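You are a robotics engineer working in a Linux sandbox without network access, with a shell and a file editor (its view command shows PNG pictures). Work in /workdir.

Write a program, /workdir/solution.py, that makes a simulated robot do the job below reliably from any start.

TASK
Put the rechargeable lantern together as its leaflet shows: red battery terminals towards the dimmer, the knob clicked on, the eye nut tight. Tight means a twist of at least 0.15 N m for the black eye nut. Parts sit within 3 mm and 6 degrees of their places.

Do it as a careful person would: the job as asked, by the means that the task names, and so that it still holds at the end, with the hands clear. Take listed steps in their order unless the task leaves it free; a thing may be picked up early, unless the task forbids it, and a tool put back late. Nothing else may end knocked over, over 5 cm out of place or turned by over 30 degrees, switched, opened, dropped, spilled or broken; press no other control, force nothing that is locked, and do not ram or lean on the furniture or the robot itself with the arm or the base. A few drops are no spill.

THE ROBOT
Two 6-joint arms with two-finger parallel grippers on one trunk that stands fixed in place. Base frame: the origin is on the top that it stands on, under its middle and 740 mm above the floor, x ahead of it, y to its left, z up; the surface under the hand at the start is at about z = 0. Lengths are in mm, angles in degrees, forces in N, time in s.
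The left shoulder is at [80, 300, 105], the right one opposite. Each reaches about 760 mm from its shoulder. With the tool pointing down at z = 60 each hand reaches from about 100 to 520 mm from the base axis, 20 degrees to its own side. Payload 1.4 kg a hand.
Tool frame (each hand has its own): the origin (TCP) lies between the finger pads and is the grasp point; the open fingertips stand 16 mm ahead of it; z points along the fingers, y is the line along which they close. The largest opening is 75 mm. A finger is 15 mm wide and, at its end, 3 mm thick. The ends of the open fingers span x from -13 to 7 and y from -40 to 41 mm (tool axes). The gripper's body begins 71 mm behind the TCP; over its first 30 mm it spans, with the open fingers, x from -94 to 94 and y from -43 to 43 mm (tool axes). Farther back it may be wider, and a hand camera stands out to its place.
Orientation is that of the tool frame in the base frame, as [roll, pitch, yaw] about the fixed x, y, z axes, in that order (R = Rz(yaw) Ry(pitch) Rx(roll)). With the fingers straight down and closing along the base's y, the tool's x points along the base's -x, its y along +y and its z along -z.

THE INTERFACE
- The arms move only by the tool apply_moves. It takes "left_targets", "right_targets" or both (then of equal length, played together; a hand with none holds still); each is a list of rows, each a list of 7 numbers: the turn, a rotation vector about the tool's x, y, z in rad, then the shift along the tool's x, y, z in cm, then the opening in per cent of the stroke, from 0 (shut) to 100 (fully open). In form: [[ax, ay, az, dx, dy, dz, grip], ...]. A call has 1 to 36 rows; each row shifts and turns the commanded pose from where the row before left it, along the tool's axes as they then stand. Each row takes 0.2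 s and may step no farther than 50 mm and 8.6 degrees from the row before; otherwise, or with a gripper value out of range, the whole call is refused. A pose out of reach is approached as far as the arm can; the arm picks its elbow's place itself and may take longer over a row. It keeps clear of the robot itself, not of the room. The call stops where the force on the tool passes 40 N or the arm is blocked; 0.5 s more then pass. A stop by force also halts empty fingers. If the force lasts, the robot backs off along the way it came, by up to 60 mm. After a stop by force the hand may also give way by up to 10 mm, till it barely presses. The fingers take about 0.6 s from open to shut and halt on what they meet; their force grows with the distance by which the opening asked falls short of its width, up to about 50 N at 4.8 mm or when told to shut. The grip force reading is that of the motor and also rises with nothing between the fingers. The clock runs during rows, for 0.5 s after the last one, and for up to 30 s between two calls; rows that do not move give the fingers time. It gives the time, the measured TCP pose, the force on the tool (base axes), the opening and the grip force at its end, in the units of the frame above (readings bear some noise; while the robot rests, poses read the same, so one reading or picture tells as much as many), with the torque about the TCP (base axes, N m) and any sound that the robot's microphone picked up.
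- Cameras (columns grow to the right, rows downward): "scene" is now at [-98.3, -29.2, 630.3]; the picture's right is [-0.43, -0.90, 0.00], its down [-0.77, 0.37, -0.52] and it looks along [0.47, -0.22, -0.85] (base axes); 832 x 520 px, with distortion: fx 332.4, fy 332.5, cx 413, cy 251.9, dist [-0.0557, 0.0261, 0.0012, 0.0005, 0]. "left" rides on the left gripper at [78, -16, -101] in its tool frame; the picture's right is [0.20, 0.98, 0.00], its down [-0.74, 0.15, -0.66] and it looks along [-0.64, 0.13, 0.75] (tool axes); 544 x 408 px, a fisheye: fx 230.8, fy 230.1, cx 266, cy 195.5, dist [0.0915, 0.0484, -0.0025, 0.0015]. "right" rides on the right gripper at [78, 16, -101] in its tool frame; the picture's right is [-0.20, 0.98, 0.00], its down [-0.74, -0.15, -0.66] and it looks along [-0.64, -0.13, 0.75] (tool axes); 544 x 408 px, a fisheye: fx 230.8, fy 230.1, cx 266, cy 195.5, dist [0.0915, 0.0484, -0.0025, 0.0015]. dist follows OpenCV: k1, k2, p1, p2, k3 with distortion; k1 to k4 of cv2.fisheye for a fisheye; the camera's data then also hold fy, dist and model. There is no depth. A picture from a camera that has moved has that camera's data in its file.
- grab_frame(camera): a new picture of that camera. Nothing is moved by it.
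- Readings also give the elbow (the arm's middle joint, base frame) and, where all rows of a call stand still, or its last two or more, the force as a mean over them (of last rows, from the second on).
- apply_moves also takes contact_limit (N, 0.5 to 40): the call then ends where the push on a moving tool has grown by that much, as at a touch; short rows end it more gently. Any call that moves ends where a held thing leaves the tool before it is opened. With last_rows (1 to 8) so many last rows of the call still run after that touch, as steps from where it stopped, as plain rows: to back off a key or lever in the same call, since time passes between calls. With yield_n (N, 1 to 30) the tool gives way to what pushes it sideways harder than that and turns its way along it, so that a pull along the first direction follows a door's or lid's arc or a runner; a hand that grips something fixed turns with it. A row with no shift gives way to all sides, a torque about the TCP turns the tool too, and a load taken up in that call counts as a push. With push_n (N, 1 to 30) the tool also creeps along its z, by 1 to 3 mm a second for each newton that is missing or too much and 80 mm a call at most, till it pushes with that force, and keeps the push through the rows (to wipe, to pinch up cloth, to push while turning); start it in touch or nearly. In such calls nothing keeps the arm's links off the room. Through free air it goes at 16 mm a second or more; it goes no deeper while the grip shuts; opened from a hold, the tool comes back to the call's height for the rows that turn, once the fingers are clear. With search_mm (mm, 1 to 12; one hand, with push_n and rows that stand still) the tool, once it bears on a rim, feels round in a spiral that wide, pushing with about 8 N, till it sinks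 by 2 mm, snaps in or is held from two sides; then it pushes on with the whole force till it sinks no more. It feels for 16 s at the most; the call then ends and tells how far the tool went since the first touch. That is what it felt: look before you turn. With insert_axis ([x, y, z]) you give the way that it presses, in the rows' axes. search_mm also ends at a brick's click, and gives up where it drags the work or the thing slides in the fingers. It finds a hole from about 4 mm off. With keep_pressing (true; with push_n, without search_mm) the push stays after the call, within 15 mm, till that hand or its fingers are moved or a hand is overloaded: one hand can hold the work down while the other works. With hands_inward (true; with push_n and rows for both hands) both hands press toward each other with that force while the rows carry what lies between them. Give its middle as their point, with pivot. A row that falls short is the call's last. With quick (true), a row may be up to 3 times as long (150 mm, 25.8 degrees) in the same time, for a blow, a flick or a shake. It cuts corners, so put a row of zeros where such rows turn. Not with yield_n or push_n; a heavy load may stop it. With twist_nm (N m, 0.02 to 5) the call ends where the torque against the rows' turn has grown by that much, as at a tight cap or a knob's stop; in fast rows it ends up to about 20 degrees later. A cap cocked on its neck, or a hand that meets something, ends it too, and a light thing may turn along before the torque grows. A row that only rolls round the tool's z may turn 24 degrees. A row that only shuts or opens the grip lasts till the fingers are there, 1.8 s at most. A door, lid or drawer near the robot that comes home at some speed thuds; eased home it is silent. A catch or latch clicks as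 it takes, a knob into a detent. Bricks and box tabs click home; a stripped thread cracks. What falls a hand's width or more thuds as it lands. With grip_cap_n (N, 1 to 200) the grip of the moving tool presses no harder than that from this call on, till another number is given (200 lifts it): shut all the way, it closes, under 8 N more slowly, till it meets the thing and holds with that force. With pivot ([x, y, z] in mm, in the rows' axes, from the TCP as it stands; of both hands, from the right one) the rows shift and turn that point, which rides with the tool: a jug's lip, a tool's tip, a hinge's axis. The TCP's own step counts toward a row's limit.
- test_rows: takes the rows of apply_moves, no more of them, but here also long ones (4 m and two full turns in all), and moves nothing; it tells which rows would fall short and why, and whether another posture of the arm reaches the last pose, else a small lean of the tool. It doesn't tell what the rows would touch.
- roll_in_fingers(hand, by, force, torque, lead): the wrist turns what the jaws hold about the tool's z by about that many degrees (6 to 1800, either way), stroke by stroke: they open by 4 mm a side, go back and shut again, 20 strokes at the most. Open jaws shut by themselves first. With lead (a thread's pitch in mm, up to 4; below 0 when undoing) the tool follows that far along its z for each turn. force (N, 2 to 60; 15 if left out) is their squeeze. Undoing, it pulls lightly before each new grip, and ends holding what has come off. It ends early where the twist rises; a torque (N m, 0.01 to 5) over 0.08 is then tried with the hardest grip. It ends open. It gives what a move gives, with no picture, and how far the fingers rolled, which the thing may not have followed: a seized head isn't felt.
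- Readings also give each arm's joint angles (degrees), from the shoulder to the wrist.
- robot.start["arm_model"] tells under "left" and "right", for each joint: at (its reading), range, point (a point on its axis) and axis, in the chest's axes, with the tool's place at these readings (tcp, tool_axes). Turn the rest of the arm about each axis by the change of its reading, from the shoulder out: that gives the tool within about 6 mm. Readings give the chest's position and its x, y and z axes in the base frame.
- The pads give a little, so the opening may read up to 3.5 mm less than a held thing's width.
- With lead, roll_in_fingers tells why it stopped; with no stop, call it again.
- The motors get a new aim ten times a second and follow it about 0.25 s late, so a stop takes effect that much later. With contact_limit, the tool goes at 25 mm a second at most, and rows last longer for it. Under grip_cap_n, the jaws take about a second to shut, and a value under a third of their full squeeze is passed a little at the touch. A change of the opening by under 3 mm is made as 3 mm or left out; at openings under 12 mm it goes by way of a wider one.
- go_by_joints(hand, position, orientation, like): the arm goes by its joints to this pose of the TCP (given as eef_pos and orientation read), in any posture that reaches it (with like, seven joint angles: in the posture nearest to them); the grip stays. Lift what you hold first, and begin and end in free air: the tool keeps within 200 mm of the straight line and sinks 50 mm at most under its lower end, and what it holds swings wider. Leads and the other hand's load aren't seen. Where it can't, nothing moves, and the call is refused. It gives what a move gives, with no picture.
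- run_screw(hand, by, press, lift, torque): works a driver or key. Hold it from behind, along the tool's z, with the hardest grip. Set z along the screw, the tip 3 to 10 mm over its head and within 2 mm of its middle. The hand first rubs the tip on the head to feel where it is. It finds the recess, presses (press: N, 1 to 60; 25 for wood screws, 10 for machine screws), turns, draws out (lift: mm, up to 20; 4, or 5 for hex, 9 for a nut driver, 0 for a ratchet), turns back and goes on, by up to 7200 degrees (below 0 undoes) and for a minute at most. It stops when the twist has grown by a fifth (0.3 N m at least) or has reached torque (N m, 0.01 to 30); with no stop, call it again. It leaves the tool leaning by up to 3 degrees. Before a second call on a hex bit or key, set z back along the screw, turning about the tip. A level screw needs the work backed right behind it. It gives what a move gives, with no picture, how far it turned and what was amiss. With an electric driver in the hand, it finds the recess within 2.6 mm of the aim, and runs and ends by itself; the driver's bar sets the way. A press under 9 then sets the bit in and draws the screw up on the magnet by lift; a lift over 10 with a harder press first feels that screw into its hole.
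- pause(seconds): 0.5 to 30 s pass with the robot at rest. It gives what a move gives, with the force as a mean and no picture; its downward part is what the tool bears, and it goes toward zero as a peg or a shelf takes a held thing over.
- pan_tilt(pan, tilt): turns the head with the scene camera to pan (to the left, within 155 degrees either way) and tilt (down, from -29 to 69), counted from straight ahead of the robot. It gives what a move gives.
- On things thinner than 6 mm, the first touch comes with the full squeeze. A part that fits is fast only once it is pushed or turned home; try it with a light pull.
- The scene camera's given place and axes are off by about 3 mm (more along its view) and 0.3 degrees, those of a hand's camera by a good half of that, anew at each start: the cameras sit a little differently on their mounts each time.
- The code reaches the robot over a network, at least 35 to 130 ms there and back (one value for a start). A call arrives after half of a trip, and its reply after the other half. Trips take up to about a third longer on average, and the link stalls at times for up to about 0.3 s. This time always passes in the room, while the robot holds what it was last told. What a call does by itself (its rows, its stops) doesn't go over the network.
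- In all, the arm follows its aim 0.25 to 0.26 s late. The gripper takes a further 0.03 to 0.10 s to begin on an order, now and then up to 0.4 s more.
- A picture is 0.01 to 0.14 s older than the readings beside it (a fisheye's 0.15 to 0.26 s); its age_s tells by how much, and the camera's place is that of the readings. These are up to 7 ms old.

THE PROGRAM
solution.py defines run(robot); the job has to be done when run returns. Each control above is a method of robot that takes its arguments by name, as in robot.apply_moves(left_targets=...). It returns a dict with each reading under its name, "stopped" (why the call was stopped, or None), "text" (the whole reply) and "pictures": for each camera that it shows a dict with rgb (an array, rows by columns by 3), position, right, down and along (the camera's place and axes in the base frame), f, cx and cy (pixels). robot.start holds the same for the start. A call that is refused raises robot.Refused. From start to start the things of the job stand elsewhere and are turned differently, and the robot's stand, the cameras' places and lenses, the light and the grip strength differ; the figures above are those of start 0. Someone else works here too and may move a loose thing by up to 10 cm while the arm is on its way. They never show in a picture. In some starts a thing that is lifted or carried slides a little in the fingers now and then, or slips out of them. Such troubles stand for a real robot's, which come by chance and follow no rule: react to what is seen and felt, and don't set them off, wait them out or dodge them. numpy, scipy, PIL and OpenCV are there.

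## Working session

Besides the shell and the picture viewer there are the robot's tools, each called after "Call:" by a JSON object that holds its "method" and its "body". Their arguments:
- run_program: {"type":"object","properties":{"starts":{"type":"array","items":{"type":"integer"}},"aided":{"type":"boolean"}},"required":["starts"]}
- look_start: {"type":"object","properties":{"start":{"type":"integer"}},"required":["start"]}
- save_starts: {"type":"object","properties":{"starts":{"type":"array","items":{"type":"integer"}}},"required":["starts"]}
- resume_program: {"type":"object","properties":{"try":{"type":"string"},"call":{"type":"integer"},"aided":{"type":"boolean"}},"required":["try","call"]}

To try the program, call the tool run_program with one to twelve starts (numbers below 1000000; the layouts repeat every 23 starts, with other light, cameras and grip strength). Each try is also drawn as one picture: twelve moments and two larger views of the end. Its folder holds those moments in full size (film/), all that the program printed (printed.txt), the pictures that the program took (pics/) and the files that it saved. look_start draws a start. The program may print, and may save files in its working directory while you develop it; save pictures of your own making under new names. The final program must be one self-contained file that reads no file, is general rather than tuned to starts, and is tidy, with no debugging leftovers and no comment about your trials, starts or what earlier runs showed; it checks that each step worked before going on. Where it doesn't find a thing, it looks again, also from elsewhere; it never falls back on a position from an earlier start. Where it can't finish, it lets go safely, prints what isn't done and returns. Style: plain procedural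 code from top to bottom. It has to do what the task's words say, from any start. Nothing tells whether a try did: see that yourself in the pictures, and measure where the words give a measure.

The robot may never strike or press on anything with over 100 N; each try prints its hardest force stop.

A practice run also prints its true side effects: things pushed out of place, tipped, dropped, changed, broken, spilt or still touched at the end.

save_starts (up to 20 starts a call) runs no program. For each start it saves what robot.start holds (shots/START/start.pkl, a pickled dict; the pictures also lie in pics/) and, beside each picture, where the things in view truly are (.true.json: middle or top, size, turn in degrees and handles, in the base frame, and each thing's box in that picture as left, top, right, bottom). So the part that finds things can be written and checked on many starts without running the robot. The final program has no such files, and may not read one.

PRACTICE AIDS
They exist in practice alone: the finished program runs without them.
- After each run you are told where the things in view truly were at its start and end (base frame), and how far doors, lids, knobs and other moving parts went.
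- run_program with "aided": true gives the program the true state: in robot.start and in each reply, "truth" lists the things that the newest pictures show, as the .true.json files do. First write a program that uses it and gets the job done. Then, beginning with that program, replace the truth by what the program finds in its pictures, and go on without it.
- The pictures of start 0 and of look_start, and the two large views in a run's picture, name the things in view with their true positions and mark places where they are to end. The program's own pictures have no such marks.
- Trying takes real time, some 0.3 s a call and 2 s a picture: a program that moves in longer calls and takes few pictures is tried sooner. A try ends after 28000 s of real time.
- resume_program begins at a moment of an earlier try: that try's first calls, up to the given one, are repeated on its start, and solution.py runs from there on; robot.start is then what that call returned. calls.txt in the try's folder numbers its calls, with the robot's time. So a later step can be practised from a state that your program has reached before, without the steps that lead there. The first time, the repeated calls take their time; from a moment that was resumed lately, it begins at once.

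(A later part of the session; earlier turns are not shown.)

```bash
cd /workdir/dev; cat src/10* src/20* src/30*
```

```text
"""Puts the rechargeable lantern together in the order of its leaflet.

The head camera finds the parts.  The hand cameras then fit each part's shape to its picture, which also
calibrates the arms.  Every part is picked, measured in the fingers, felt into its seat and checked there.
Lengths are in mm and angles in degrees; a pose is a 4 x 4 matrix in the base frame.
"""
import cv2
import numpy as np
from numpy.linalg import inv, norm
from scipy.linalg import block_diag
from scipy.ndimage import gaussian_filter1d, minimum_filter
from scipy.spatial.transform import Rotation


class Trouble(Exception):
    """A step did not work out."""


# ---------------------------------------------------------------- poses and arms

X, Y, Z = 0, 1, 2
HANDS = ("right", "left")
SIDE = {"right": 1, "left": -1}
JOINT_LOW = np.array([-148., -88, 2, -88, 2, -118])
JOINT_HIGH = np.array([173., 118, 175, 88, 178, 118])


def shift(x=0., y=0., z=0.):
    place = np.stack(np.broadcast_arrays(x, y, z), -1)
    pose = np.tile(np.eye(4), place.shape[:-1] + (1, 1))
    pose[..., :3, 3] = place
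    return pose


def turn(axis, degrees):
    angle = np.radians(degrees)
    pose = np.tile(np.eye(4), np.shape(angle) + (1, 1))
    i, j = (axis + 1) % 3, (axis + 2) % 3
    pose[..., i, i] = pose[..., j, j] = np.cos(angle)
    pose[..., j, i], pose[..., i, j] = np.sin(angle), -np.sin(angle)
    return pose


def twist(six):
    """The pose made of a shift and a rotation vector."""
    six = np.asarray(six, float)
    pose = shift(six[..., 0], six[..., 1], six[..., 2])
    turns = Rotation.from_rotvec(six[..., 3:].reshape(-1, 3), degrees=True).as_matrix()
    pose[..., :3, :3] = turns.reshape(six.shape[:-1] + (3, 3))
    return pose


def untwist(pose):
    turns = Rotation.from_matrix(pose[..., :3, :3].reshape(-1, 3, 3)).as_rotvec(degrees=True)
    return np.concatenate([pose[..., :3, 3], turns.reshape(pose.shape[:-2] + (3,))], -1)


def moved(pose, points):
    return points @ np.swapaxes(pose[..., :3, :3], -1, -2) + pose[..., None, :3, 3]


def grid(*axes):
    return np.stack(np.meshgrid(*axes, indexing="ij"), -1).reshape(-1, len(axes))


def ramp(value, zero, one):
    return np.clip((value - zero) / (one - zero), 0, 1)


def heading(pose):
    return np.degrees(np.arctan2(pose[1, 0], pose[0, 0]))


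def shoulder(hand):
    return np.array([60., -300 * SIDE[hand], 105])


def link_poses(hand, joints):
    """The frames of upper arm, forearm, wrist and tool."""
    q, side = np.moveaxis(joints, -1, 0), SIDE[hand]
    upper = shift(*shoulder(hand)) @ turn(Z, side * q[0]) @ shift(x=20) @ turn(Y, q[1])
    fore = upper @ shift(z=264) @ turn(Y, q[2])
    wrist = fore @ shift(-60, 0, 245) @ turn(Y, q[3])
    tool = wrist @ shift(z=74) @ turn(X, side * (q[4] - 90)) @ turn(Z, side * q[5]) @ shift(44, 0, 166.3)
    return upper, fore, wrist, tool


def tool_pose(hand, joints):
    return link_poses(hand, joints)[-1]


def arm_joints(hand, tool):
    """The joint angles that give these tool poses; beyond reach the elbow comes out below its range."""
    side = SIDE[hand]
    wrist = (tool @ shift(-44, 0, -166.3))[..., :3, 3] - shoulder(hand)
    swing = np.degrees(np.arctan2(wrist[..., 1], wrist[..., 0]))
    local = turn(Z, -swing) @ tool
    pitch = (np.arctan2(local[..., 0, 2], local[..., 2, 2]) + .6) % (2 * np.pi) - .6
    out = norm(wrist[..., :2], axis=-1) - 20 - 74 * np.sin(pitch)
    up = wrist[..., 2] - 74 * np.cos(pitch)
    fore = np.hypot(60, 245)
    cosine = (out ** 2 + up ** 2 - 264 ** 2 - fore ** 2) / (2 * 264 * fore)
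    bend = np.where(cosine < .985, np.arccos(cosine.clip(-1, 1)), -1)
    lean = np.degrees(np.arctan2(out, up) - np.arctan2(fore * np.sin(bend), 264 + fore * np.cos(bend)))
    elbow = np.degrees(bend + np.arctan2(60, 245))
    sway = np.degrees(np.arcsin(-local[..., 1, 2].clip(-1, 1)))
    roll = np.degrees(np.arctan2(local[..., 1, 0], local[..., 1, 1]))
    return np.stack([side * swing, lean, elbow, np.degrees(pitch) - lean - elbow, 90 + side * sway, side * roll], -1)


def joint_room(joints):
    """How far a posture is from the joints' limits, and from having the wrist over the shoulder."""
    lean, elbow, pitch = np.moveaxis(np.radians(np.cumsum(joints[..., 1:4], -1)), -1, 0)
    out = 20 + 264 * np.sin(lean) + 245 * np.sin(elbow) - 60 * np.cos(elbow) + 74 * np.sin(pitch)
    return np.minimum(np.minimum(joints - JOINT_LOW, JOINT_HIGH - joints).min(-1), (out - 70) / 4)


def pointing_down(yaw, tilt):
    """The tool with its camera towards yaw; a tilt above 0 raises the camera's side."""
    return turn(Z, np.add(yaw, 180)) @ turn(Y, np.add(tilt, 180))
# ---------------------------------------------------------------- shapes of the parts and of the hand

# Each paint is a colour class and a brightness.  "blank" gives no edges; "finger" is the robot's own.
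PAINTS = {
    "table": ("table", 100), "red": ("red", 90), "dark red": ("red", 50),
    "blue": ("blue", 90), "dark blue": ("blue", 55), "yellow": ("yellow", 140), "ochre": ("yellow", 100),
    "white": ("white", 205), "grey": ("white", 130),
    "steel": ("steel", 120), "black": ("black", 25), "green": ("green", 70),
    "glass": ("glass", 120), "rim": ("glass", 150), "hole": ("hole", 20),
    "blank": ("blank", 0), "finger": ("finger", 50)}
PAINT = {name: index for index, name in enumerate(PAINTS)}
COLOUR = np.array([colour for colour, _ in PAINTS.values()])
BRIGHTNESS = np.array([brightness for _, brightness in PAINTS.values()])

# Cross sections of a finger: z, then its span in x and in y from the pad.
FINGER = np.array([(-72, -94, 8, 3, 26), (-46, -46, 8, 2, 25), (-12, -18, 7.5, 0, 9), (16, -3, 7.5, 0, 3)])


def loft(rings, paints):
    """The quadrangles that join each ring of points to the next, and their paints."""
    rings = np.array(rings, float)
    ahead = np.roll(rings, -1, 1)
    faces = np.stack([rings[:-1], ahead[:-1], ahead[1:], rings[1:]], 2)
    return faces.reshape(-1, 4, 3), np.repeat([PAINT[paint] for paint in paints], rings.shape[1])


def lathe(start, *steps, at=(0, 0), sides=40):
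    """A turned shape, from (radius, z) along steps of (paint, radius, z)."""
    angle = np.arange(sides) * 2 * np.pi / sides
    circle = np.c_[np.cos(angle), np.sin(angle)]
    rings = [np.c_[circle * r + at, np.full(sides, z)] for r, z in [start] + [step[1:] for step in steps]]
    return loft(rings, [step[0] for step in steps])


def oblong(x0, x1, y0, y1, z):
    return [(x0, y0, z), (x1, y0, z), (x1, y1, z), (x0, y1, z)]


def block(x, y, half_x, half_y, start, *steps):
    """Like lathe for oblongs; the radius counts from their outline, and None closes the face."""
    rings = [oblong(x, x, y, y, z) if r is None else oblong(x - half_x - r, x + half_x + r, y - half_y - r, y + half_y + r, z)
             for r, z in [start] + [step[1:] for step in steps]]
    return loft(rings, [step[0] for step in steps])


def join(*pieces):
    return np.concatenate([piece[0] for piece in pieces]), np.concatenate([piece[1] for piece in pieces])


def posed(pose, piece):
    return moved(pose, piece[0].reshape(-1, 3)).reshape(-1, 4, 3), piece[1]


def with_seams(piece):
    """Adds the rows (face, side, face beyond that side) that edges are drawn from."""
    corners, open_sides, seams = np.round(piece[0] * 50).astype(int).tolist(), {}, []
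    for face, side in np.ndindex(len(corners), 4):
        a, b = tuple(corners[face][side]), tuple(corners[face][(side + 1) % 4])
        if a != b and (b, a) in open_sides:
            other, other_side = open_sides[b, a]
            seams += [(face, side, other), (other, other_side, face)]
        open_sides[a, b] = face, side
    return piece[0], piece[1], np.array(seams)


def spot(x, y, z, radius, paint):
    return lathe((0, z - .1), (paint, radius, z + .1), (paint, 0, z + .1), at=(x, y), sides=16)


def patch(x, y, z, half_x, half_y, paint):
    return block(x, y, half_x, half_y, (None, z - .1), (paint, 0, z + .1), (paint, None, z + .1))


def pocket(x, y, half_x, half_y):
    return block(x, y, half_x, half_y, (2.2, 4), ("dark red", 2.2, 14), ("red", 0, 14), ("dark red", 0, 4))


def hand_shape(gap):
    pieces = [block(-43, 0, 51, 43, (None, -92), ("finger", 0, -92), ("finger", 0, -62), ("finger", None, -62))]
    for side in (1, -1):
        rings = [oblong(x0 - 1.5, x1 + 1.5, *sorted(side * (gap / 2 + np.array([y0 - .6, y1 + 1]))), z)
                 for z, x0, x1, y0, y1 in FINGER]
        pieces.append(loft(rings + [[np.mean(rings[-1], 0)] * 4], ["finger"] * 4))
    return join(*pieces)


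def hand_balls(hand, gap):
    """Rows of (x, y, z, radius) that fill the gripper and its camera."""
    balls = [(x, y, -76, 15) for x in (-80, -56, -31, -6) for y in (-30, -10, 10, 30)]
    balls += [(-44, 0, z, 31) for z in (-108, -140, -170)]
    balls += [(x, SIDE[hand] * (x + 44) * .135, -116, 11) for x in (-4, 11, 26, 41, 56)]
    balls.append((84, SIDE[hand] * 17, -108, 21))
    for z, count in ((14.5, 3), (6, 3), (-5, 3), (-18, 3), (-34, 3), (-52, 3), (-66, 4)):
        x0, x1, y0, y1 = (np.interp(z, FINGER[:, 0], column) for column in FINGER.T[1:])
        radius = (y1 - y0) / 2
        balls += [(x, side * (gap / 2 + y0 + radius), z, radius)
                  for x in np.linspace(x0 + radius, x1 - radius, count) for side in (1, -1)]
    return np.array(balls, float)


ROD_TOP = 158.5
SHAPES = {
    "base": lathe((0, 0), ("dark red", 58, 0), ("dark red", 58, 23), ("dark red", 54.3, 23), ("dark red", 54.3, 27.5),
                  ("dark red", 52, 27.5), ("dark red", 52, 4), ("dark red", 6, 4), ("dark red", 6, 10), ("dark red", 2.9, 10),
                  ("steel", 2.9, ROD_TOP - 2), ("steel", 2, ROD_TOP), ("steel", 0, ROD_TOP)),
    "battery": join(block(0, 0, 11, 25, (None, 0), ("dark blue", 0, 0), ("dark blue", 0, 34), ("blue", None, 34)),
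                    patch(0, -17, 34.2, 8, 6, "red"), patch(0, 17, 34.2, 8, 6, "black")),
    "dimmer": join(block(0, 0, 15, 8, (None, 0), ("black", 0, 0), ("black", 0, 23.4), ("green", 0, 25), ("green", None, 25)),
                   lathe((6.9, 25), ("steel", 6.9, 34), ("steel", 3, 34), ("steel", 3, 54), ("steel", 0, 54), sides=20)),
    "deck": lathe((0, 0), ("dark red", 58, 0), ("dark red", 58, 23.3), ("red", 13.5, 23.3), ("dark red", 13.5, 35),
                  ("red", 3.8, 35), ("hole", 0, 35)),
    "knob": lathe((0, 0), ("ochre", 8.4, 0), ("ochre", 8.4, 15), ("yellow", 0, 15), sides=24),
    "reflector": lathe((14.4, 0), ("blank", 22, 0), ("blank", 22, 7.5), ("steel", 14.4, 13), ("blank", 14.4, 0)),
    "column": lathe((0, 0), ("grey", 11.3, 0), ("grey", 11.5, 6), ("grey", 11.5, 58), ("grey", 11.3, 64),
                    ("white", 3.6, 64), ("blank", 0, 64), sides=28),
    "globe": lathe((22.6, 0), ("glass", 25, 0), ("glass", 25, 84), ("rim", 22.6, 84), ("glass", 22.6, 0)),
    "hood": lathe((0, 0), ("dark red", 22, 0), ("dark red", 22, 5), ("dark red", 40, 5), ("dark red", 40, 7.5),
                  ("red", 14, 17), ("dark red", 14, 27), ("red", 3.6, 27), ("hole", 0, 27)),
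    "nut": join(lathe((0, 0), ("black", 14, 0), ("black", 14, 15), ("black", 0, 15), sides=28),
                lathe((0, 15), ("blank", 9, 19), ("blank", 10, 26), ("blank", 0, 32), sides=8)),
    "leaflet": loft([[(0, 0, 0)] * 4, oblong(-210, 210, -96, 45, 0), oblong(-210, 210, 38, 45, 265), [(0, 42, 265)] * 4],
                    ["blank"] * 3)}
# What shows the turn of the two round parts that have one: more shape, and marks as (class, x, y, z).
DETAILS = {
    "base": join(pocket(0, -38, 16.25, 9.1), *[piece for x in (26, -26) for piece in (
        pocket(x, 3, 12.35, 26.3), patch(x, -11.4, 4.2, 4.45, .8, "white"), patch(x, -11.4, 4.25, .8, 4.45, "white"))]),
    "deck": spot(0, -38, 23.5, 4, "hole")}
MARKS = {"base": [("pale", 26, -11.4, 4), ("pale", -26, -11.4, 4)],
         "deck": [("hole", 0, -38, 24), ("pale", 0, -51, 24)]}

# The room a kind takes up, as upright solids: (half x, half y, rounding, wall thickness, height).
FULL = 1e4
BULK = {
    "base": [(0, 0, 58, 6, 29), (0, 0, 52, FULL, 14), (0, 0, 3, FULL, ROD_TOP)],
    "battery": [(11, 25, 0, FULL, 35)],
    "dimmer": [(15, 8, 0, FULL, 25), (0, 0, 7, FULL, 34), (0, 0, 3, FULL, 54)],
    "deck": [(0, 0, 58, FULL, 24), (0, 0, 27.6, 2, 27), (0, 0, 13.5, FULL, 35)],
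    "knob": [(0, 0, 8.5, FULL, 15)],
    "reflector": [(0, 0, 22, FULL, 13)],
    "column": [(0, 0, 12, FULL, 64)],
    "globe": [(0, 0, 25, FULL, 84)],
    "hood": [(0, 0, 40, FULL, 9), (0, 0, 26, FULL, 14), (0, 0, 14, FULL, 27)],
    "nut": [(0, 0, 14, FULL, 15), (0, 0, 10, FULL, 31)]}
# The parts in the leaflet's order: kind, main colour and seat on the base.  The dimmer sits towards -y,
# and so does a battery's red terminal.
PARTS = {
    "base": ("base", "red", (0, 0, 0)),
    "first battery": ("battery", "blue", (26, 3, 4.5)),
    "second battery": ("battery", "blue", (-26, 3, 4.5)),
    "dimmer": ("dimmer", "dark", (0, -38, 4)),
    "deck": ("deck", "red", (0, 0, 24)),
    "knob": ("knob", "yellow", (0, -38, 48)),
    "reflector": ("reflector", "steel", (0, 0, 47)),
    "column": ("column", "white", (0, 0, 59)),
    "globe": ("globe", "glass", (0, 0, 47)),
    "hood": ("hood", "red", (0, 0, 125.5)),
    "nut": ("nut", "black", (0, 0, 152.5))}
KIND = {name: part[0] for name, part in PARTS.items()}
MAIN_COLOUR = {name: part[1] for name, part in PARTS.items()}
SEAT = {name: shift(*part[2]) for name, part in PARTS.items()}
RADIUS = {name: np.hypot(*BULK[kind][0][:2]) + BULK[kind][0][2] for name, kind in KIND.items()}
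HEIGHT = {name: max(solid[4] for solid in BULK[kind]) for name, kind in KIND.items()}
PLAIN = {kind: with_seams(shape) for kind, shape in SHAPES.items()}
DETAILED = {kind: with_seams(join(SHAPES[kind], detail)) for kind, detail in DETAILS.items()}
# ---------------------------------------------------------------- pictures

table_shades = {}


def pixels(view, points):
    """Where points in the camera's frame fall in its picture."""
    x, y, z = np.moveaxis(points, -1, 0)
    k = view["dist"]
    if view["model"] == "fisheye":
        off = np.hypot(x, y) + 1e-9
        angle = np.arctan2(off, z)
        scale = angle * np.polyval([*k[3::-1], 1], np.minimum(angle, 1.5) ** 2) / off
        u, v = x * scale, y * scale
    else:
        x, y = x / np.maximum(z, 1), y / np.maximum(z, 1)
        r2 = np.minimum(x * x + y * y, 3)
        scale = 1 + r2 * (k[0] + r2 * (k[1] + r2 * k[4])) + 2 * (k[2] * y + k[3] * x).clip(-.01, .01)
        u, v = x * scale + k[3] * r2, y * scale + k[2] * r2
    return np.stack([u * view["f"] + view["cx"], v * view["fy"] + view["cy"]], -1)


def rays(view, uv):
    """The unit rays through these pixels, in the camera's frame."""
    focal, centre = np.array([view["f"], view["fy"]]), np.array([view["cx"], view["cy"]])
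    flat = (uv - centre) / focal
    if view["model"] == "fisheye":
        off = norm(flat, axis=-1, keepdims=True) + 1e-9
        angles = np.linspace(0, 1.5, 300)
        angle = np.interp(off, angles * np.polyval([*view["dist"][3::-1], 1], angles ** 2), angles)
        return np.concatenate([np.sin(angle) * flat / off, np.cos(angle)], -1)
    ray = np.concatenate([flat, np.ones_like(flat[..., :1])], -1)
    for _ in range(5):
        ray[..., :2] += (uv - pixels(view, ray * 100)) / focal
    return ray / norm(ray, axis=-1, keepdims=True)


def sample(image, uv):
    """The image at these pixels, and 0 beyond its border."""
    flat = np.float32(uv).reshape(-1, 2).clip(-9, 9999)
    padded = np.resize(flat, (len(flat) // 1000 + 1, 1000, 2))
    values = cv2.remap(image, padded, None, cv2.INTER_LINEAR)
    return values.reshape((-1,) + image.shape[2:])[:len(flat)].reshape(uv.shape[:-1] + image.shape[2:])


def colour_classes(camera, rgb):
    """How much each pixel is of each colour, whatever the light; the green table is the grey card."""
    image = rgb.astype(np.float32)
    bare = image[(image[..., 1] > image[..., 0] * 1.1 + 3) & (image[..., 1] > image[..., 2] * 1.1 + 3)]
    shades = table_shades.setdefault(camera, [])
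    shades.append(np.r_[np.median(bare, 0) * len(bare), len(bare)] if len(bare) else np.r_[100, 127, 97, 1])
    total = np.sum(shades, 0)
    image *= np.float32([100, 127, 97] / total[:3] * total[3])
    r, g, b = cv2.GaussianBlur(image, (0, 0), .6).transpose(2, 0, 1)
    warm, sunny, light = (r - g) / (r + g + 12), (g - b) / (g + b + 12), (r + g + b) / 3
    red = ramp(warm, .08, .3) * ramp(sunny, .5, .3)
    yellow = ramp(sunny, .22, .42) * ramp(warm, -.06, .02) * ramp(warm, .45, .3) * ramp(light, 35, 55)
    blue = ramp(sunny, 0, -.18) * ramp(warm, 0, -.1) * ramp(light, 12, 25)
    table = ramp((sunny - warm) / 2, .045, .095) * (1 - yellow)
    plain = (1 - red) * (1 - blue) * (1 - yellow)
    black = ramp(light, 75, 45) * plain * np.maximum(1 - table, ramp(light, 45, 30))
    green = ramp(-warm, .13, .24) * ramp(sunny, .08, .16) * ramp(light, 20, 35)
    return {
        "image": image, "red": red, "yellow": yellow, "blue": blue, "table": table, "steel": plain * (1 - table),
        "black": black, "green": green, "dark": np.maximum(black, green),
        "white": ramp(light, 85, 150) * (1 - red) * (1 - table) * (1 - blue),
        "glass": ramp(sunny, .115, .07) * ramp(light, 60, 90) * (1 - red) * (1 - blue),
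        "hole": ramp(r / (cv2.blur(r, (15, 15)) + 5), .7, .35),
        "pale": ramp(g - cv2.blur(g, (15, 15)), 5, 50)}


def normals(faces):
    return np.cross(faces[:, 2] - faces[:, 0], faces[:, 3] - faces[:, 1])


def cast(faces, directions):
    """The nearest face that each ray from the origin meets (or -1), and its distance."""
    normal = normals(faces)
    offset = (normal * faces[:, 0]).sum(1)
    facing = np.flatnonzero(offset < 0)
    walls = np.float32(np.cross(faces[facing], np.roll(faces[facing], -1, 1)))
    within = np.ones((len(directions), len(facing)), bool)
    for side in range(4):
        within &= np.float32(directions) @ walls[:, side].T <= 0
    ray, hit = np.nonzero(within)
    hit = facing[hit]
    distance = offset[hit] / np.minimum((normal[hit] * directions[ray]).sum(1), -1e-9)
    order = np.argsort(-distance)
    face, depth = np.full(len(directions), -1), np.full(len(directions), np.inf)
    face[ray[order]], depth[ray[order]] = hit[order], distance[order]
    return face, depth


def stencil(view, shape, pose):
    """Points of a shape that the camera sees, by colour class, and points just round its outline."""
    faces, paint = posed(inv(view["pose"]) @ pose, shape)
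    uv = pixels(view, faces.reshape(-1, 3))
    low, high = uv.min(0), uv.max(0)
    pad = 2 + .14 * (high - low)
    directions = rays(view, grid(*np.linspace(low - pad, high + pad, 36).T))
    face, depth = cast(faces, directions)
    beside, near = (minimum_filter(depth.reshape(36, 36), size).ravel() for size in (3, 7))
    colour = np.where(face >= 0, COLOUR[paint[face]], np.where(np.isinf(beside) & np.isfinite(near), "around", "blank"))
    points = moved(view["pose"], directions * np.where(face >= 0, depth, np.minimum(near, 1e4))[:, None])
    return {name: points[colour == name] for name in sorted(set(colour) - {"blank", "hole"})}


def likeness(view, groups, main_colour, shifts):
    """How well a stencil agrees with the picture at each of these shifts, from 0 to 1."""
    inside, total, around, shown = 0, 1e-9, 0, 1
    for colour, points in groups.items():
        weight = len(points) ** .5
        points = points[np.linspace(0, len(points) - 1, min(len(points), int(6 + 2 * weight))).astype(int)]
        uv = pixels(view, moved(inv(view["pose"]), points + shifts[:, None]))
        clear = sample(view["clear"], uv)
        seen = clear.sum(1) + 1e-9
        if colour == "around":
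            fits = (1 - sample(view[main_colour], uv)) * (.6 + .4 * sample(view["table"], uv))
            around = (fits * clear).sum(1) / seen
        else:
            inside += weight * (sample(view[colour], uv) * clear).sum(1) / len(points)
            total += weight * seen / len(points)
        if colour in ("around", main_colour):
            shown = shown * ramp(seen / len(points), .15, .6)
    return inside / total * around * shown + np.zeros(len(shifts))


def match(view, shape, main_colour, pose, reach, step, turns=(0,), taken=()):
    """The best likeness of a shape on the table within reach of a pose, and the pose that gives it."""
    best = (-1, pose)
    for _ in range(3):
        line = np.arange(-int(reach / step), int(reach / step) + 1) * step
        shifts = grid(line, line, [0])
        shifts = shifts[norm(shifts, axis=1) <= reach + 1e-6]
        free = np.ones(len(shifts))
        for place, room in taken:
            free *= norm((pose[:3, 3] + shifts - place)[:, :2], axis=1) > room
        best = (-1, pose)
        for degrees in turns:
            turned = shift(*pose[:3, 3]) @ turn(Z, degrees) @ shift(*-pose[:3, 3]) @ pose
            scores = likeness(view, stencil(view, shape, turned), main_colour, shifts) * free
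            if scores.max() > best[0]:
                best = scores.max(), shift(*shifts[scores.argmax()]) @ turned
        if best[0] < .15:
            break
        pose, reach, step = best[1], 1.5 * step, step / 2
        if len(turns) > 1:
            turns = np.array([-.5, 0, .5]) * (turns[1] - turns[0])
    return best


def outline(view, shape, local, others):
    """Points along the edges of a shape that should show, with the paints on their two sides."""
    faces, paint = posed(local, shape)
    facing = (normals(faces) * faces[:, 0]).sum(1) < 0
    face, side, beyond = shape[2].T
    keep = facing[face] & (paint[face] != PAINT["blank"]) & (~facing[beyond] | (paint[face] < paint[beyond]))
    face, side = face[keep], side[keep]
    a, b = faces[face, side], faces[face, (side + 1) % 4]
    lengths = norm(pixels(view, a) - pixels(view, b), axis=1).clip(1e-6, 300)
    ends = np.r_[0, np.cumsum(lengths)]
    along = np.arange(.5, ends[-1], max(1.5, ends[-1] / 900))
    edge = np.searchsorted(ends, along) - 1
    share = (along - ends[edge]) / lengths[edge]
    share = share / (share + (1 - share) * (norm(b, axis=1) / norm(a, axis=1))[edge])
    points = a[edge] + (b - a)[edge] * share[:, None]
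    uv, far = pixels(view, points), norm(points, axis=1)
    tangent = pixels(view, points + (b - a)[edge] * 1e-3) - uv
    outward = tangent[:, ::-1] * [-1, 1] / (norm(tangent, axis=1, keepdims=True) + 1e-12)
    all_faces, all_paint = join((faces, paint), *others)
    hit, depth = cast(all_faces, rays(view, np.concatenate([uv + off * outward for off in (-.15, .15, -1.2, 1.2)])))
    hit, depth = hit.reshape(4, -1), depth.reshape(4, -1)
    sides = np.append(all_paint, PAINT["table"])[hit]
    keep = (abs(depth[0] - far) < 12) & (depth[:2].max(0) > far - 2) & (sides[0] == paint[face[edge]]) & (sides[0] != sides[1])
    broad = np.where(COLOUR[sides[0]] == COLOUR[sides[1]], sides[2:] == sides[:2], COLOUR[sides[2:]] == COLOUR[sides[:2]])
    keep &= broad.all(0) & (sides[1] != PAINT["finger"])
    keep &= (uv > 5).all(1) & (uv < np.array(view["rgb"].shape[1::-1]) - 6).all(1) & (points[:, Z] > .3 * far)
    rim = (hit[1] < 0) | (hit[1] >= len(faces))
    return moved(inv(local), points[keep]), outward[keep], sides[:2, keep], rim[keep]


def find_edges(view, uv, outward, sides, reach):
    """How far out from each point its edge lies in the picture, in pixels, and how sure that is."""
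    def falling(profile, width):
        return -gaussian_filter1d(profile, width, axis=1, order=1, mode="nearest")

    offsets = np.arange(-reach - 4, reach + 4.1, .5)
    lines = uv[:, None] + offsets[:, None] * outward[:, None]
    lines = np.stack([lines + across * (outward[:, ::-1] * [-1, 1])[:, None] for across in (-1, 0, 1)])
    rgb, row = sample(view["image"], lines).mean(0), np.arange(len(uv))
    inner, outer = COLOUR[sides]
    profile = np.zeros(rgb.shape[:2])
    for colour in sorted((set(inner) | set(outer)) - {"table", "blank"}):
        profile += sample(view[colour], lines).mean(0) * (1. * (inner == colour) - (outer == colour))[:, None]
    shaded = inner == outer
    profile[shaded] = (rgb.mean(2) * np.sign(BRIGHTNESS[sides[0]] - BRIGHTNESS[sides[1]])[:, None] / 90)[shaded]
    fall = falling(profile, 1.6)
    # What is shiny, pale or green has no sure colour against its background, so any step in the picture counts.
    vague = np.isin(inner, ("steel", "glass", "white", "green", "hole")) & ~shaded
    fall[vague] = (fall.clip(0) + .45 * norm(falling(rgb, 1.6), axis=2) / (rgb.mean(2) + 30))[vague]
    fall *= (fall >= np.roll(fall, 1, 1)) & (fall > np.roll(fall, -1, 1)) & (abs(offsets) <= reach + .5)
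    at = np.argmax(fall * np.exp(-.5 * (offsets / reach) ** 2), 1).clip(7, len(offsets) - 8)
    sure = ramp(fall[row, at], .012, .07) * np.where(shaded, .3, 1)
    fall = falling((rgb * (rgb[row, at - 4] - rgb[row, at + 4])[:, None]).sum(2), 1.2)
    at += np.argmax(fall[row[:, None], at[:, None] + np.arange(-3, 4)], 1) - 3
    before, peak, after = (fall[row, at + step] for step in (-1, 0, 1))
    return offsets[at] + np.clip(.25 * (before - after) / np.minimum(before - 2 * peak + after, -1e-6), -.5, .5), sure
```

```bash
cd /workdir/dev; cat src/40* src/50*
```

```text
# ---------------------------------------------------------------- where the parts and the hands truly are

# One Kalman filter holds each part's pose error and each arm's errors: six steady joint offsets,
# six that change with the posture, and the camera's place on the hand.
SLOTS = {hand: np.arange(18) + 18 * index for index, hand in enumerate(HANDS)}
SLOTS.update({name: np.arange(6) + 36 + 6 * index for index, name in enumerate(PARTS)})
UNKNOWNS = 36 + 6 * len(PARTS)
POSTURE_SPREAD = .2
ARM_SPREAD = np.r_[[2.] * 6, [POSTURE_SPREAD] * 6, [1.8] * 3, [.25] * 3]

covariance = np.zeros((UNKNOWNS, UNKNOWNS))
arms = {}    # per hand: read joints, finger gap, errors, camera mount, command
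things = {}  # per part: what it is on (a hand, the base, or None for the table), its pose on that, if its turn is known


def located(name, change=np.zeros(UNKNOWNS)):
    """The pose of a part, or of a hand as its camera has it, with the unknowns changed by so much."""
    own = change[..., SLOTS[name]]
    if name in HANDS:
        errors = arms[name]["errors"] + own
        return tool_pose(name, arms[name]["joints"] + errors[..., :6] + errors[..., 6:12]) @ twist(errors[..., 12:])
    pose, parent = things[name]["pose"] @ twist(own), things[name]["on"]
    return located(parent, change) @ pose if parent else pose


def offsets(hand):
    return arms[hand]["errors"][:6] + arms[hand]["errors"][6:12]


def true_joints(hand):
    return arms[hand]["joints"] + offsets(hand)


def true_tool(hand):
    return tool_pose(hand, true_joints(hand))


def note_joints(hand, tool):
    """Takes a new reading; the offsets that depend on the posture fade as the arm travels."""
    joints, slots = arm_joints(hand, tool), SLOTS[hand][6:12]
    kept = np.exp(-max(0, abs(joints - arms[hand]["joints"]).max() - .1) / 60)
    arms[hand]["joints"] = joints
    arms[hand]["errors"][6:12] *= kept
    covariance[slots] *= kept
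    covariance[:, slots] *= kept
    covariance[slots, slots] += POSTURE_SPREAD ** 2 * (1 - kept ** 2)


def doubt(name, spread):
    covariance[SLOTS[name], SLOTS[name]] += np.square(spread)


def assume(name, parent, pose, spread):
    """Starts a part's estimate anew."""
    things[name] = {"turn known": False, **things.get(name, {}), "on": parent, "pose": pose}
    covariance[SLOTS[name]] = covariance[:, SLOTS[name]] = 0
    doubt(name, spread)


def assume_on_table(name, pose, spread, turn_spread):
    up = abs(pose[Z, :3])
    assume(name, None, pose, np.r_[spread * (1 - up) + .1, turn_spread * up + .1])


def parts_on(parent):
    return [name for name, thing in things.items() if thing["on"] == parent]


def carried_with(name):
    """The parts that count as one body with the base, once the deck hides its inside."""
    return [part for part in parts_on(name) if KIND[part] != "battery"] if "deck" in parts_on(name) else []


def shape_of(name):
    """The shape to fit, with its seams."""
    def own(part):
        detailed = KIND[part] in DETAILED and things[part]["turn known"] and not carried_with(part)
        return (DETAILED if detailed else PLAIN)[KIND[part]]

    shapes = [own(name)] + [(*posed(things[part]["pose"], own(part)), own(part)[2]) for part in carried_with(name)]
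    firsts = np.cumsum([0] + [len(shape[0]) for shape in shapes])
    return *join(*shapes), np.concatenate([shape[2] + [first, 0, first] for shape, first in zip(shapes, firsts)])


def whole_shape(name):
    return join(PLAIN[KIND[name]], *[posed(things[part]["pose"], PLAIN[KIND[part]]) for part in parts_on(name)])


def middle(name):
    return moved(located(name), np.array([[0, 0, min(HEIGHT[name], 60) / 2]]))[0]


def camera_pose(picture):
    return np.r_[np.c_[picture["right"], picture["down"], picture["along"], picture["position"]], [[0, 0, 0, 1]]]


def hand_view(hand, picture):
    """A hand camera's picture with its colour classes, and where neither fingers nor load hide the scene."""
    mount = arms[hand]["mount"]
    note_joints(hand, camera_pose(picture) @ inv(mount))
    view = {**picture, **colour_classes(hand, picture["rgb"]), "camera": hand, "pose": located(hand) @ mount}
    view["hand"] = posed(inv(view["pose"]) @ true_tool(hand), hand_shape(arms[hand]["gap"]))
    load = [posed(inv(view["pose"]) @ located(name), whole_shape(name)) for name in parts_on(hand)]
    height, width = view["rgb"].shape[:2]
    lattice = grid(np.arange(height // 4) * 4 + 1.5, np.arange(width // 4) * 4 + 1.5)[:, ::-1]
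    clear = cast(join(view["hand"], *load)[0], rays(view, lattice))[0] < 0
    view["clear"] = cv2.resize(np.float32(clear).reshape(height // 4, -1), (width, height))
    return view


def neighbours(view, name):
    """The shapes, in the camera's frame, that may hide a part or show behind it."""
    def cone(part):
        centre = moved(inv(view["pose"]) @ located(part), np.array([[0, 0, HEIGHT[part] / 2]]))[0]
        return centre / norm(centre), np.arcsin(min(1, np.hypot(RADIUS[part], HEIGHT[part] / 2) / norm(centre)))

    axis, width = cone(name)
    others = [part for part in things if part not in [name, *carried_with(name)]]
    near = [part for part in others if np.arccos(min(1, cone(part)[0] @ axis)) < width + cone(part)[1]]
    return [view["hand"]] + [posed(inv(view["pose"]) @ located(part), PLAIN[KIND[part]]) for part in near]


def expected(view, name, change):
    """A part's pose in the camera's frame, how that follows the unknowns, and its covariance."""
    changes = change + np.r_[np.zeros((1, UNKNOWNS)), 1e-3 * np.eye(UNKNOWNS)]
    local = inv(located(view["camera"], changes) @ arms[view["camera"]]["mount"]) @ located(name, changes)
    slope = untwist(inv(local[0]) @ local[1:]).T / 1e-3
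    ray = inv(local[0])[:3, 3]
    size = max(RADIUS[name], HEIGHT[name] / 2)
    shape_error = block_diag(np.eye(3) * (.1 + norm(ray) / 1500) ** 2 + np.outer(ray, ray) * (.15 / size) ** 2,
                             np.eye(3) * (.1 + 12 / size) ** 2)
    return local[0], slope, slope @ covariance @ slope.T + shape_error


def fit(view, name, guess, reach):
    """Draws a part's edges onto the picture's, from a guess in the camera's frame; None if too few show."""
    shape, others = shape_of(name), neighbours(view, name)
    local, change, bias = guess, np.zeros(UNKNOWNS), 0
    nudges = twist(1e-3 * np.eye(6))
    for reach in np.geomspace(reach, 1.5, 3 + int(reach / 2.5)):
        pose, slope, spread = expected(view, name, change)
        ahead = slope @ change + untwist(inv(pose) @ local)
        points, outward, sides, rim = outline(view, shape, local, others)
        if len(points) < 12:
            return None
        uv = pixels(view, moved(local, points))
        off, sure = find_edges(view, uv, outward, sides, reach)
        rows = np.c_[((pixels(view, moved(local @ nudges, points)) - uv) * outward).sum(2).T / 1e-3, rim]
        prior, step = block_diag(inv(spread), 1 / .25 ** 2), np.r_[np.zeros(6), bias]
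        for width in np.geomspace(reach, max(.5, reach / 3), 6):
            weight = sure / (1 + ((off - rows @ step) / width) ** 2) ** 2 / max(.6, width / 2) ** 2
            knowledge = rows.T @ (rows * weight[:, None]) + prior
            step = np.linalg.solve(knowledge, rows.T @ (off * weight) - prior @ np.r_[ahead, 0])
        local, bias, ahead = local @ twist(step[:6]), step[6], ahead + step[:6]
        gain = covariance @ slope.T @ inv(spread)
        change = gain @ ahead
    plain = COLOUR[sides[0]] != COLOUR[sides[1]]
    agrees = (abs(off - rows @ step) < 1.2) & (sure > .25)
    return {"local": local, "change": change, "learnt": gain @ (spread - inv(knowledge)[:6, :6]) @ gain.T,
            "surprise": ahead @ inv(spread) @ ahead, "quality": (agrees & plain).sum() / (plain.sum() + 6)}


def merit(result):
    return result["quality"] - result["surprise"] / 150 if result else 0


def accept(view, result):
    covariance[:] -= (result["learnt"] + result["learnt"].T) / 2
    for hand in HANDS:
        arms[hand]["errors"] += result["change"][SLOTS[hand]]
    for name, thing in things.items():
        thing["pose"] = thing["pose"] @ twist(result["change"][SLOTS[name]])
    view["pose"] = located(view["camera"]) @ arms[view["camera"]]["mount"]


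def marked_turn(view, name, local):
    """By how much a round part must turn for its marks to lie where they show, or None."""
    turns, score = np.arange(-180, 180, 1.5), 0
    for colour, *place in MARKS[KIND[name]]:
        uv = pixels(view, moved(local @ turn(Z, turns), place + grid([-2, 0, 2], [-2, 0, 2], [0])))
        score = score + (sample(view[colour], uv) * sample(view["clear"], uv)).mean(1) ** .5
    best = score.argmax()
    rival = score[abs((turns - turns[best] + 180) % 360 - 180) > 20].max()
    return turns[best] if score[best] > max(.9, rival + .2) else None


def taken_places(name):
    return [(located(part)[:3, 3], .8 * RADIUS[part]) for part in parts_on(None) if part != name and "seen" in things[part]]


def sight(view, name, far=False):
    """Finds a part on the table in a hand's picture, near its expected place or far round it."""
    local, _, spread = expected(view, name, np.zeros(UNKNOWNS))
    reach = 130 if far else 4 + 3 * np.sqrt(np.trace(spread[:3, :3]))
    boxy = KIND[name] in ("battery", "dimmer")
    turns = (0,) if not boxy else np.arange(0, 360, 20) if far or not things[name]["turn known"] else (-8, 0, 8)
    step = max(1.5, min(RADIUS[name] / 5, reach / 3), reach / 28)
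    score, pose = match(view, whole_shape(name), MAIN_COLOUR[name], located(name), reach, step, turns, taken_places(name))
    if score < .3:
        return False
    guess, before = inv(view["pose"]) @ pose, (dict(things[name]), covariance.copy())
    pixel_reach = np.clip(3 + np.radians(np.sqrt(np.trace(spread[3:, 3:]))) * HEIGHT[name] * view["f"] / norm(local[:3, 3]), 4, 16)
    if far or boxy and not things[name]["turn known"]:
        assume_on_table(name, pose, 15, 10)
        things[name]["turn known"] = boxy
    result = fit(view, name, guess, pixel_reach)
    if result and result["surprise"] > 30:
        assume_on_table(name, pose, 15, 10)
        result = fit(view, name, guess, pixel_reach)
    if result and KIND[name] in MARKS and not parts_on(name):
        degrees = marked_turn(view, name, result["local"])
        if degrees is not None and (abs(degrees) > 4 or not things[name]["turn known"]):
            assume_on_table(name, things[name]["pose"] @ turn(Z, degrees), 4 + norm((pose - located(name))[:3, 3]), 5)
            things[name]["turn known"] = True
            result = fit(view, name, result["local"] @ turn(Z, degrees), 3)
    if not result or result["quality"] < .5 or result["surprise"] > 40:
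        things[name], covariance[:] = before
        return False
    accept(view, result)
    things[name]["seen"] = True
    room["clutter"] = [solid for solid in room["clutter"] if distance(middle(name), [solid]) > 0]
    return True


def refine(view, name, reach=4):
    """Fits a part that is held or already in place, from where it is expected."""
    result = fit(view, name, inv(view["pose"]) @ located(name), reach)
    if not result or result["quality"] < .45 or result["surprise"] > 30:
        return False
    accept(view, result)
    return True


def in_view(view, name):
    centre = moved(inv(view["pose"]), middle(name)[None])
    return norm(centre) < 360 and centre[0, Z] > .55 * norm(centre) and sample(view["clear"], pixels(view, centre))[0] > .5
# ---------------------------------------------------------------- the room and how near an arm comes to it

# A solid stands upright: (x, y, heading, half x, half y, rounding, wall thickness, height, rise of its top along y).
ROBOT_SOLIDS = [(0, 0, 0, 0, 0, 58, FULL, 30, 0), (0, 0, 0, 0, 0, 52, FULL, 120, 0), (-85, 0, 90, 24, 110, 0, FULL, 430, 3),
                (60, 300, 0, 37, 101, 0, FULL, 22, 0), (60, -300, 0, 37, 101, 0, FULL, 22, 0),
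                (66, 300, 0, 0, 0, 58, FULL, 150, 0), (66, -300, 0, 0, 0, 58, FULL, 150, 0)]
LINK_BALLS = [np.array([(0, 0, z, r) for z, r in ((60, 42), (115, 42), (170, 45), (220, 50), (264, 55))], float),
              np.array([(x, 0, z, r) for x, z, r in ((-45, 45, 50), (-60, 100, 40), (-60, 150, 38), (-60, 200, 38))], float),
              np.array([(0, 0, 0, 42), (0, 0, 74, 38)], float)]
ARM_BALLS = sum(len(balls) for balls in LINK_BALLS)

room = {}  # the table's map, pose and half sizes; wall and leaflets as fixed solids; unknown things as clutter


def part_solids(name, pose):
    if pose[Z, Z] > .9:
        return [(*pose[:2, 3], heading(pose), *bulk[:4], pose[Z, 3] + bulk[4], 0) for bulk in BULK[KIND[name]]]
    corners = moved(pose, SHAPES[KIND[name]][0].reshape(-1, 3))
    centre, size, angle = cv2.minAreaRect(np.float32(corners[:, :2]))
    return [(*centre, angle, size[0] / 2, size[1] / 2, 0, FULL, corners[:, Z].max(), 0)]


def obstacles(*but):
    """The solids of the room and of all the parts that are neither held nor named."""
    standing = parts_on(None) + (parts_on("base") if "base" in parts_on(None) else [])
    parts = [solid for name in standing if name not in but for solid in part_solids(name, located(name))]
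    return ROBOT_SOLIDS + room["fixed"] + room["clutter"] + parts


def distance(points, solids):
    """How far each point is from the nearest of the solids."""
    nearest, points = np.full(points.shape[:-1], 1e3, np.float32), np.float32(points)
    low, high = points.reshape(-1, 3).min(0) - 60, points.reshape(-1, 3).max(0) + 60
    for x, y, angle, half_x, half_y, rounding, wall, height, rise in np.array(solids, float).tolist():
        size = np.hypot(half_x, half_y) + rounding
        if x + size < low[X] or x - size > high[X] or y + size < low[Y] or y - size > high[Y]:
            continue
        cos, sin = float(np.cos(np.radians(angle))), float(np.sin(np.radians(angle)))
        dx, dy = points[..., X] - x, points[..., Y] - y
        along = dy * cos - dx * sin
        a, b = abs(dx * cos + dy * sin) - half_x, abs(along) - half_y
        side = np.sqrt(np.maximum(a, 0) ** 2 + np.maximum(b, 0) ** 2) + np.minimum(np.maximum(a, b), 0) - rounding
        side = np.maximum(side, -side - wall)
        above = (points[..., Z] - height - rise * along) / (1 + rise * rise) ** .5
        outside = np.sqrt(np.maximum(side, 0) ** 2 + np.maximum(above, 0) ** 2)
        nearest = np.minimum(nearest, outside + np.minimum(np.maximum(side, above), 0))
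    return nearest


def body_balls(hand, joints, gap, load=np.zeros((0, 4))):
    """The centres and radii of the balls that fill an arm: first its links, then its hand and load."""
    sets = LINK_BALLS + [np.r_[hand_balls(hand, gap), load]]
    centres = [moved(pose, balls[:, :3]) for pose, balls in zip(link_poses(hand, joints), sets)]
    return np.concatenate(centres, -2), np.concatenate(sets)[:, 3]


def load_balls(name, grip):
    """Balls that fill a part held at this pose in the tool's frame."""
    half_x, half_y, rounding = BULK[KIND[name]][0][:3]
    radius = min(12, max(rounding, min(half_x, half_y)))
    angle = np.radians(np.arange(0, 360, 30 if rounding > 30 else 90) + 45)
    ring = np.c_[np.cos(angle), np.sin(angle)]
    ring = np.sign(ring) * (np.array([half_x, half_y]) - radius * .7) if half_x else ring * (rounding - radius)
    heights = np.arange(radius * .8, max(BULK[KIND[name]][0][4] - radius / 2, radius), 1.5 * radius)
    centres = moved(grip, np.array([(*place, z) for place in ring for z in heights]))
    return np.c_[centres, np.full(len(centres), radius)]


def other_hand(hand):
    return HANDS[1 - HANDS.index(hand)]


def arm_solids(hand):
    """An idle arm as upright solids that the other one must keep out of."""
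    centres, radii = body_balls(hand, true_joints(hand), arms[hand]["gap"])
    return [(x, y, 0, 0, 0, r + 15, FULL, z + r, 0) for (x, y, z), r in zip(centres, radii) if r > 14]


def clearance(hand, joints, gap, solids, load=np.zeros((0, 4))):
    """How near these postures come to the solids or to the arm itself, and how low the hand gets."""
    centres, radii = body_balls(hand, joints, gap, load)
    near = (distance(centres[..., 3:, :], solids) - radii[3:]).min(-1)
    bulky = ARM_BALLS + np.flatnonzero(radii[ARM_BALLS:] > 11.5)
    apart = norm(centres[..., bulky, None, :] - centres[..., None, :8, :], axis=-1) - radii[bulky, None] - radii[:8]
    return np.minimum(near, apart.min((-1, -2))), (centres[..., Z] - radii - 4 * (radii > 14))[..., ARM_BALLS:].min(-1)


def table_margin(points):
    return (room["half"] - abs(moved(inv(room["table"]), points)[..., :2])).min(-1)
```

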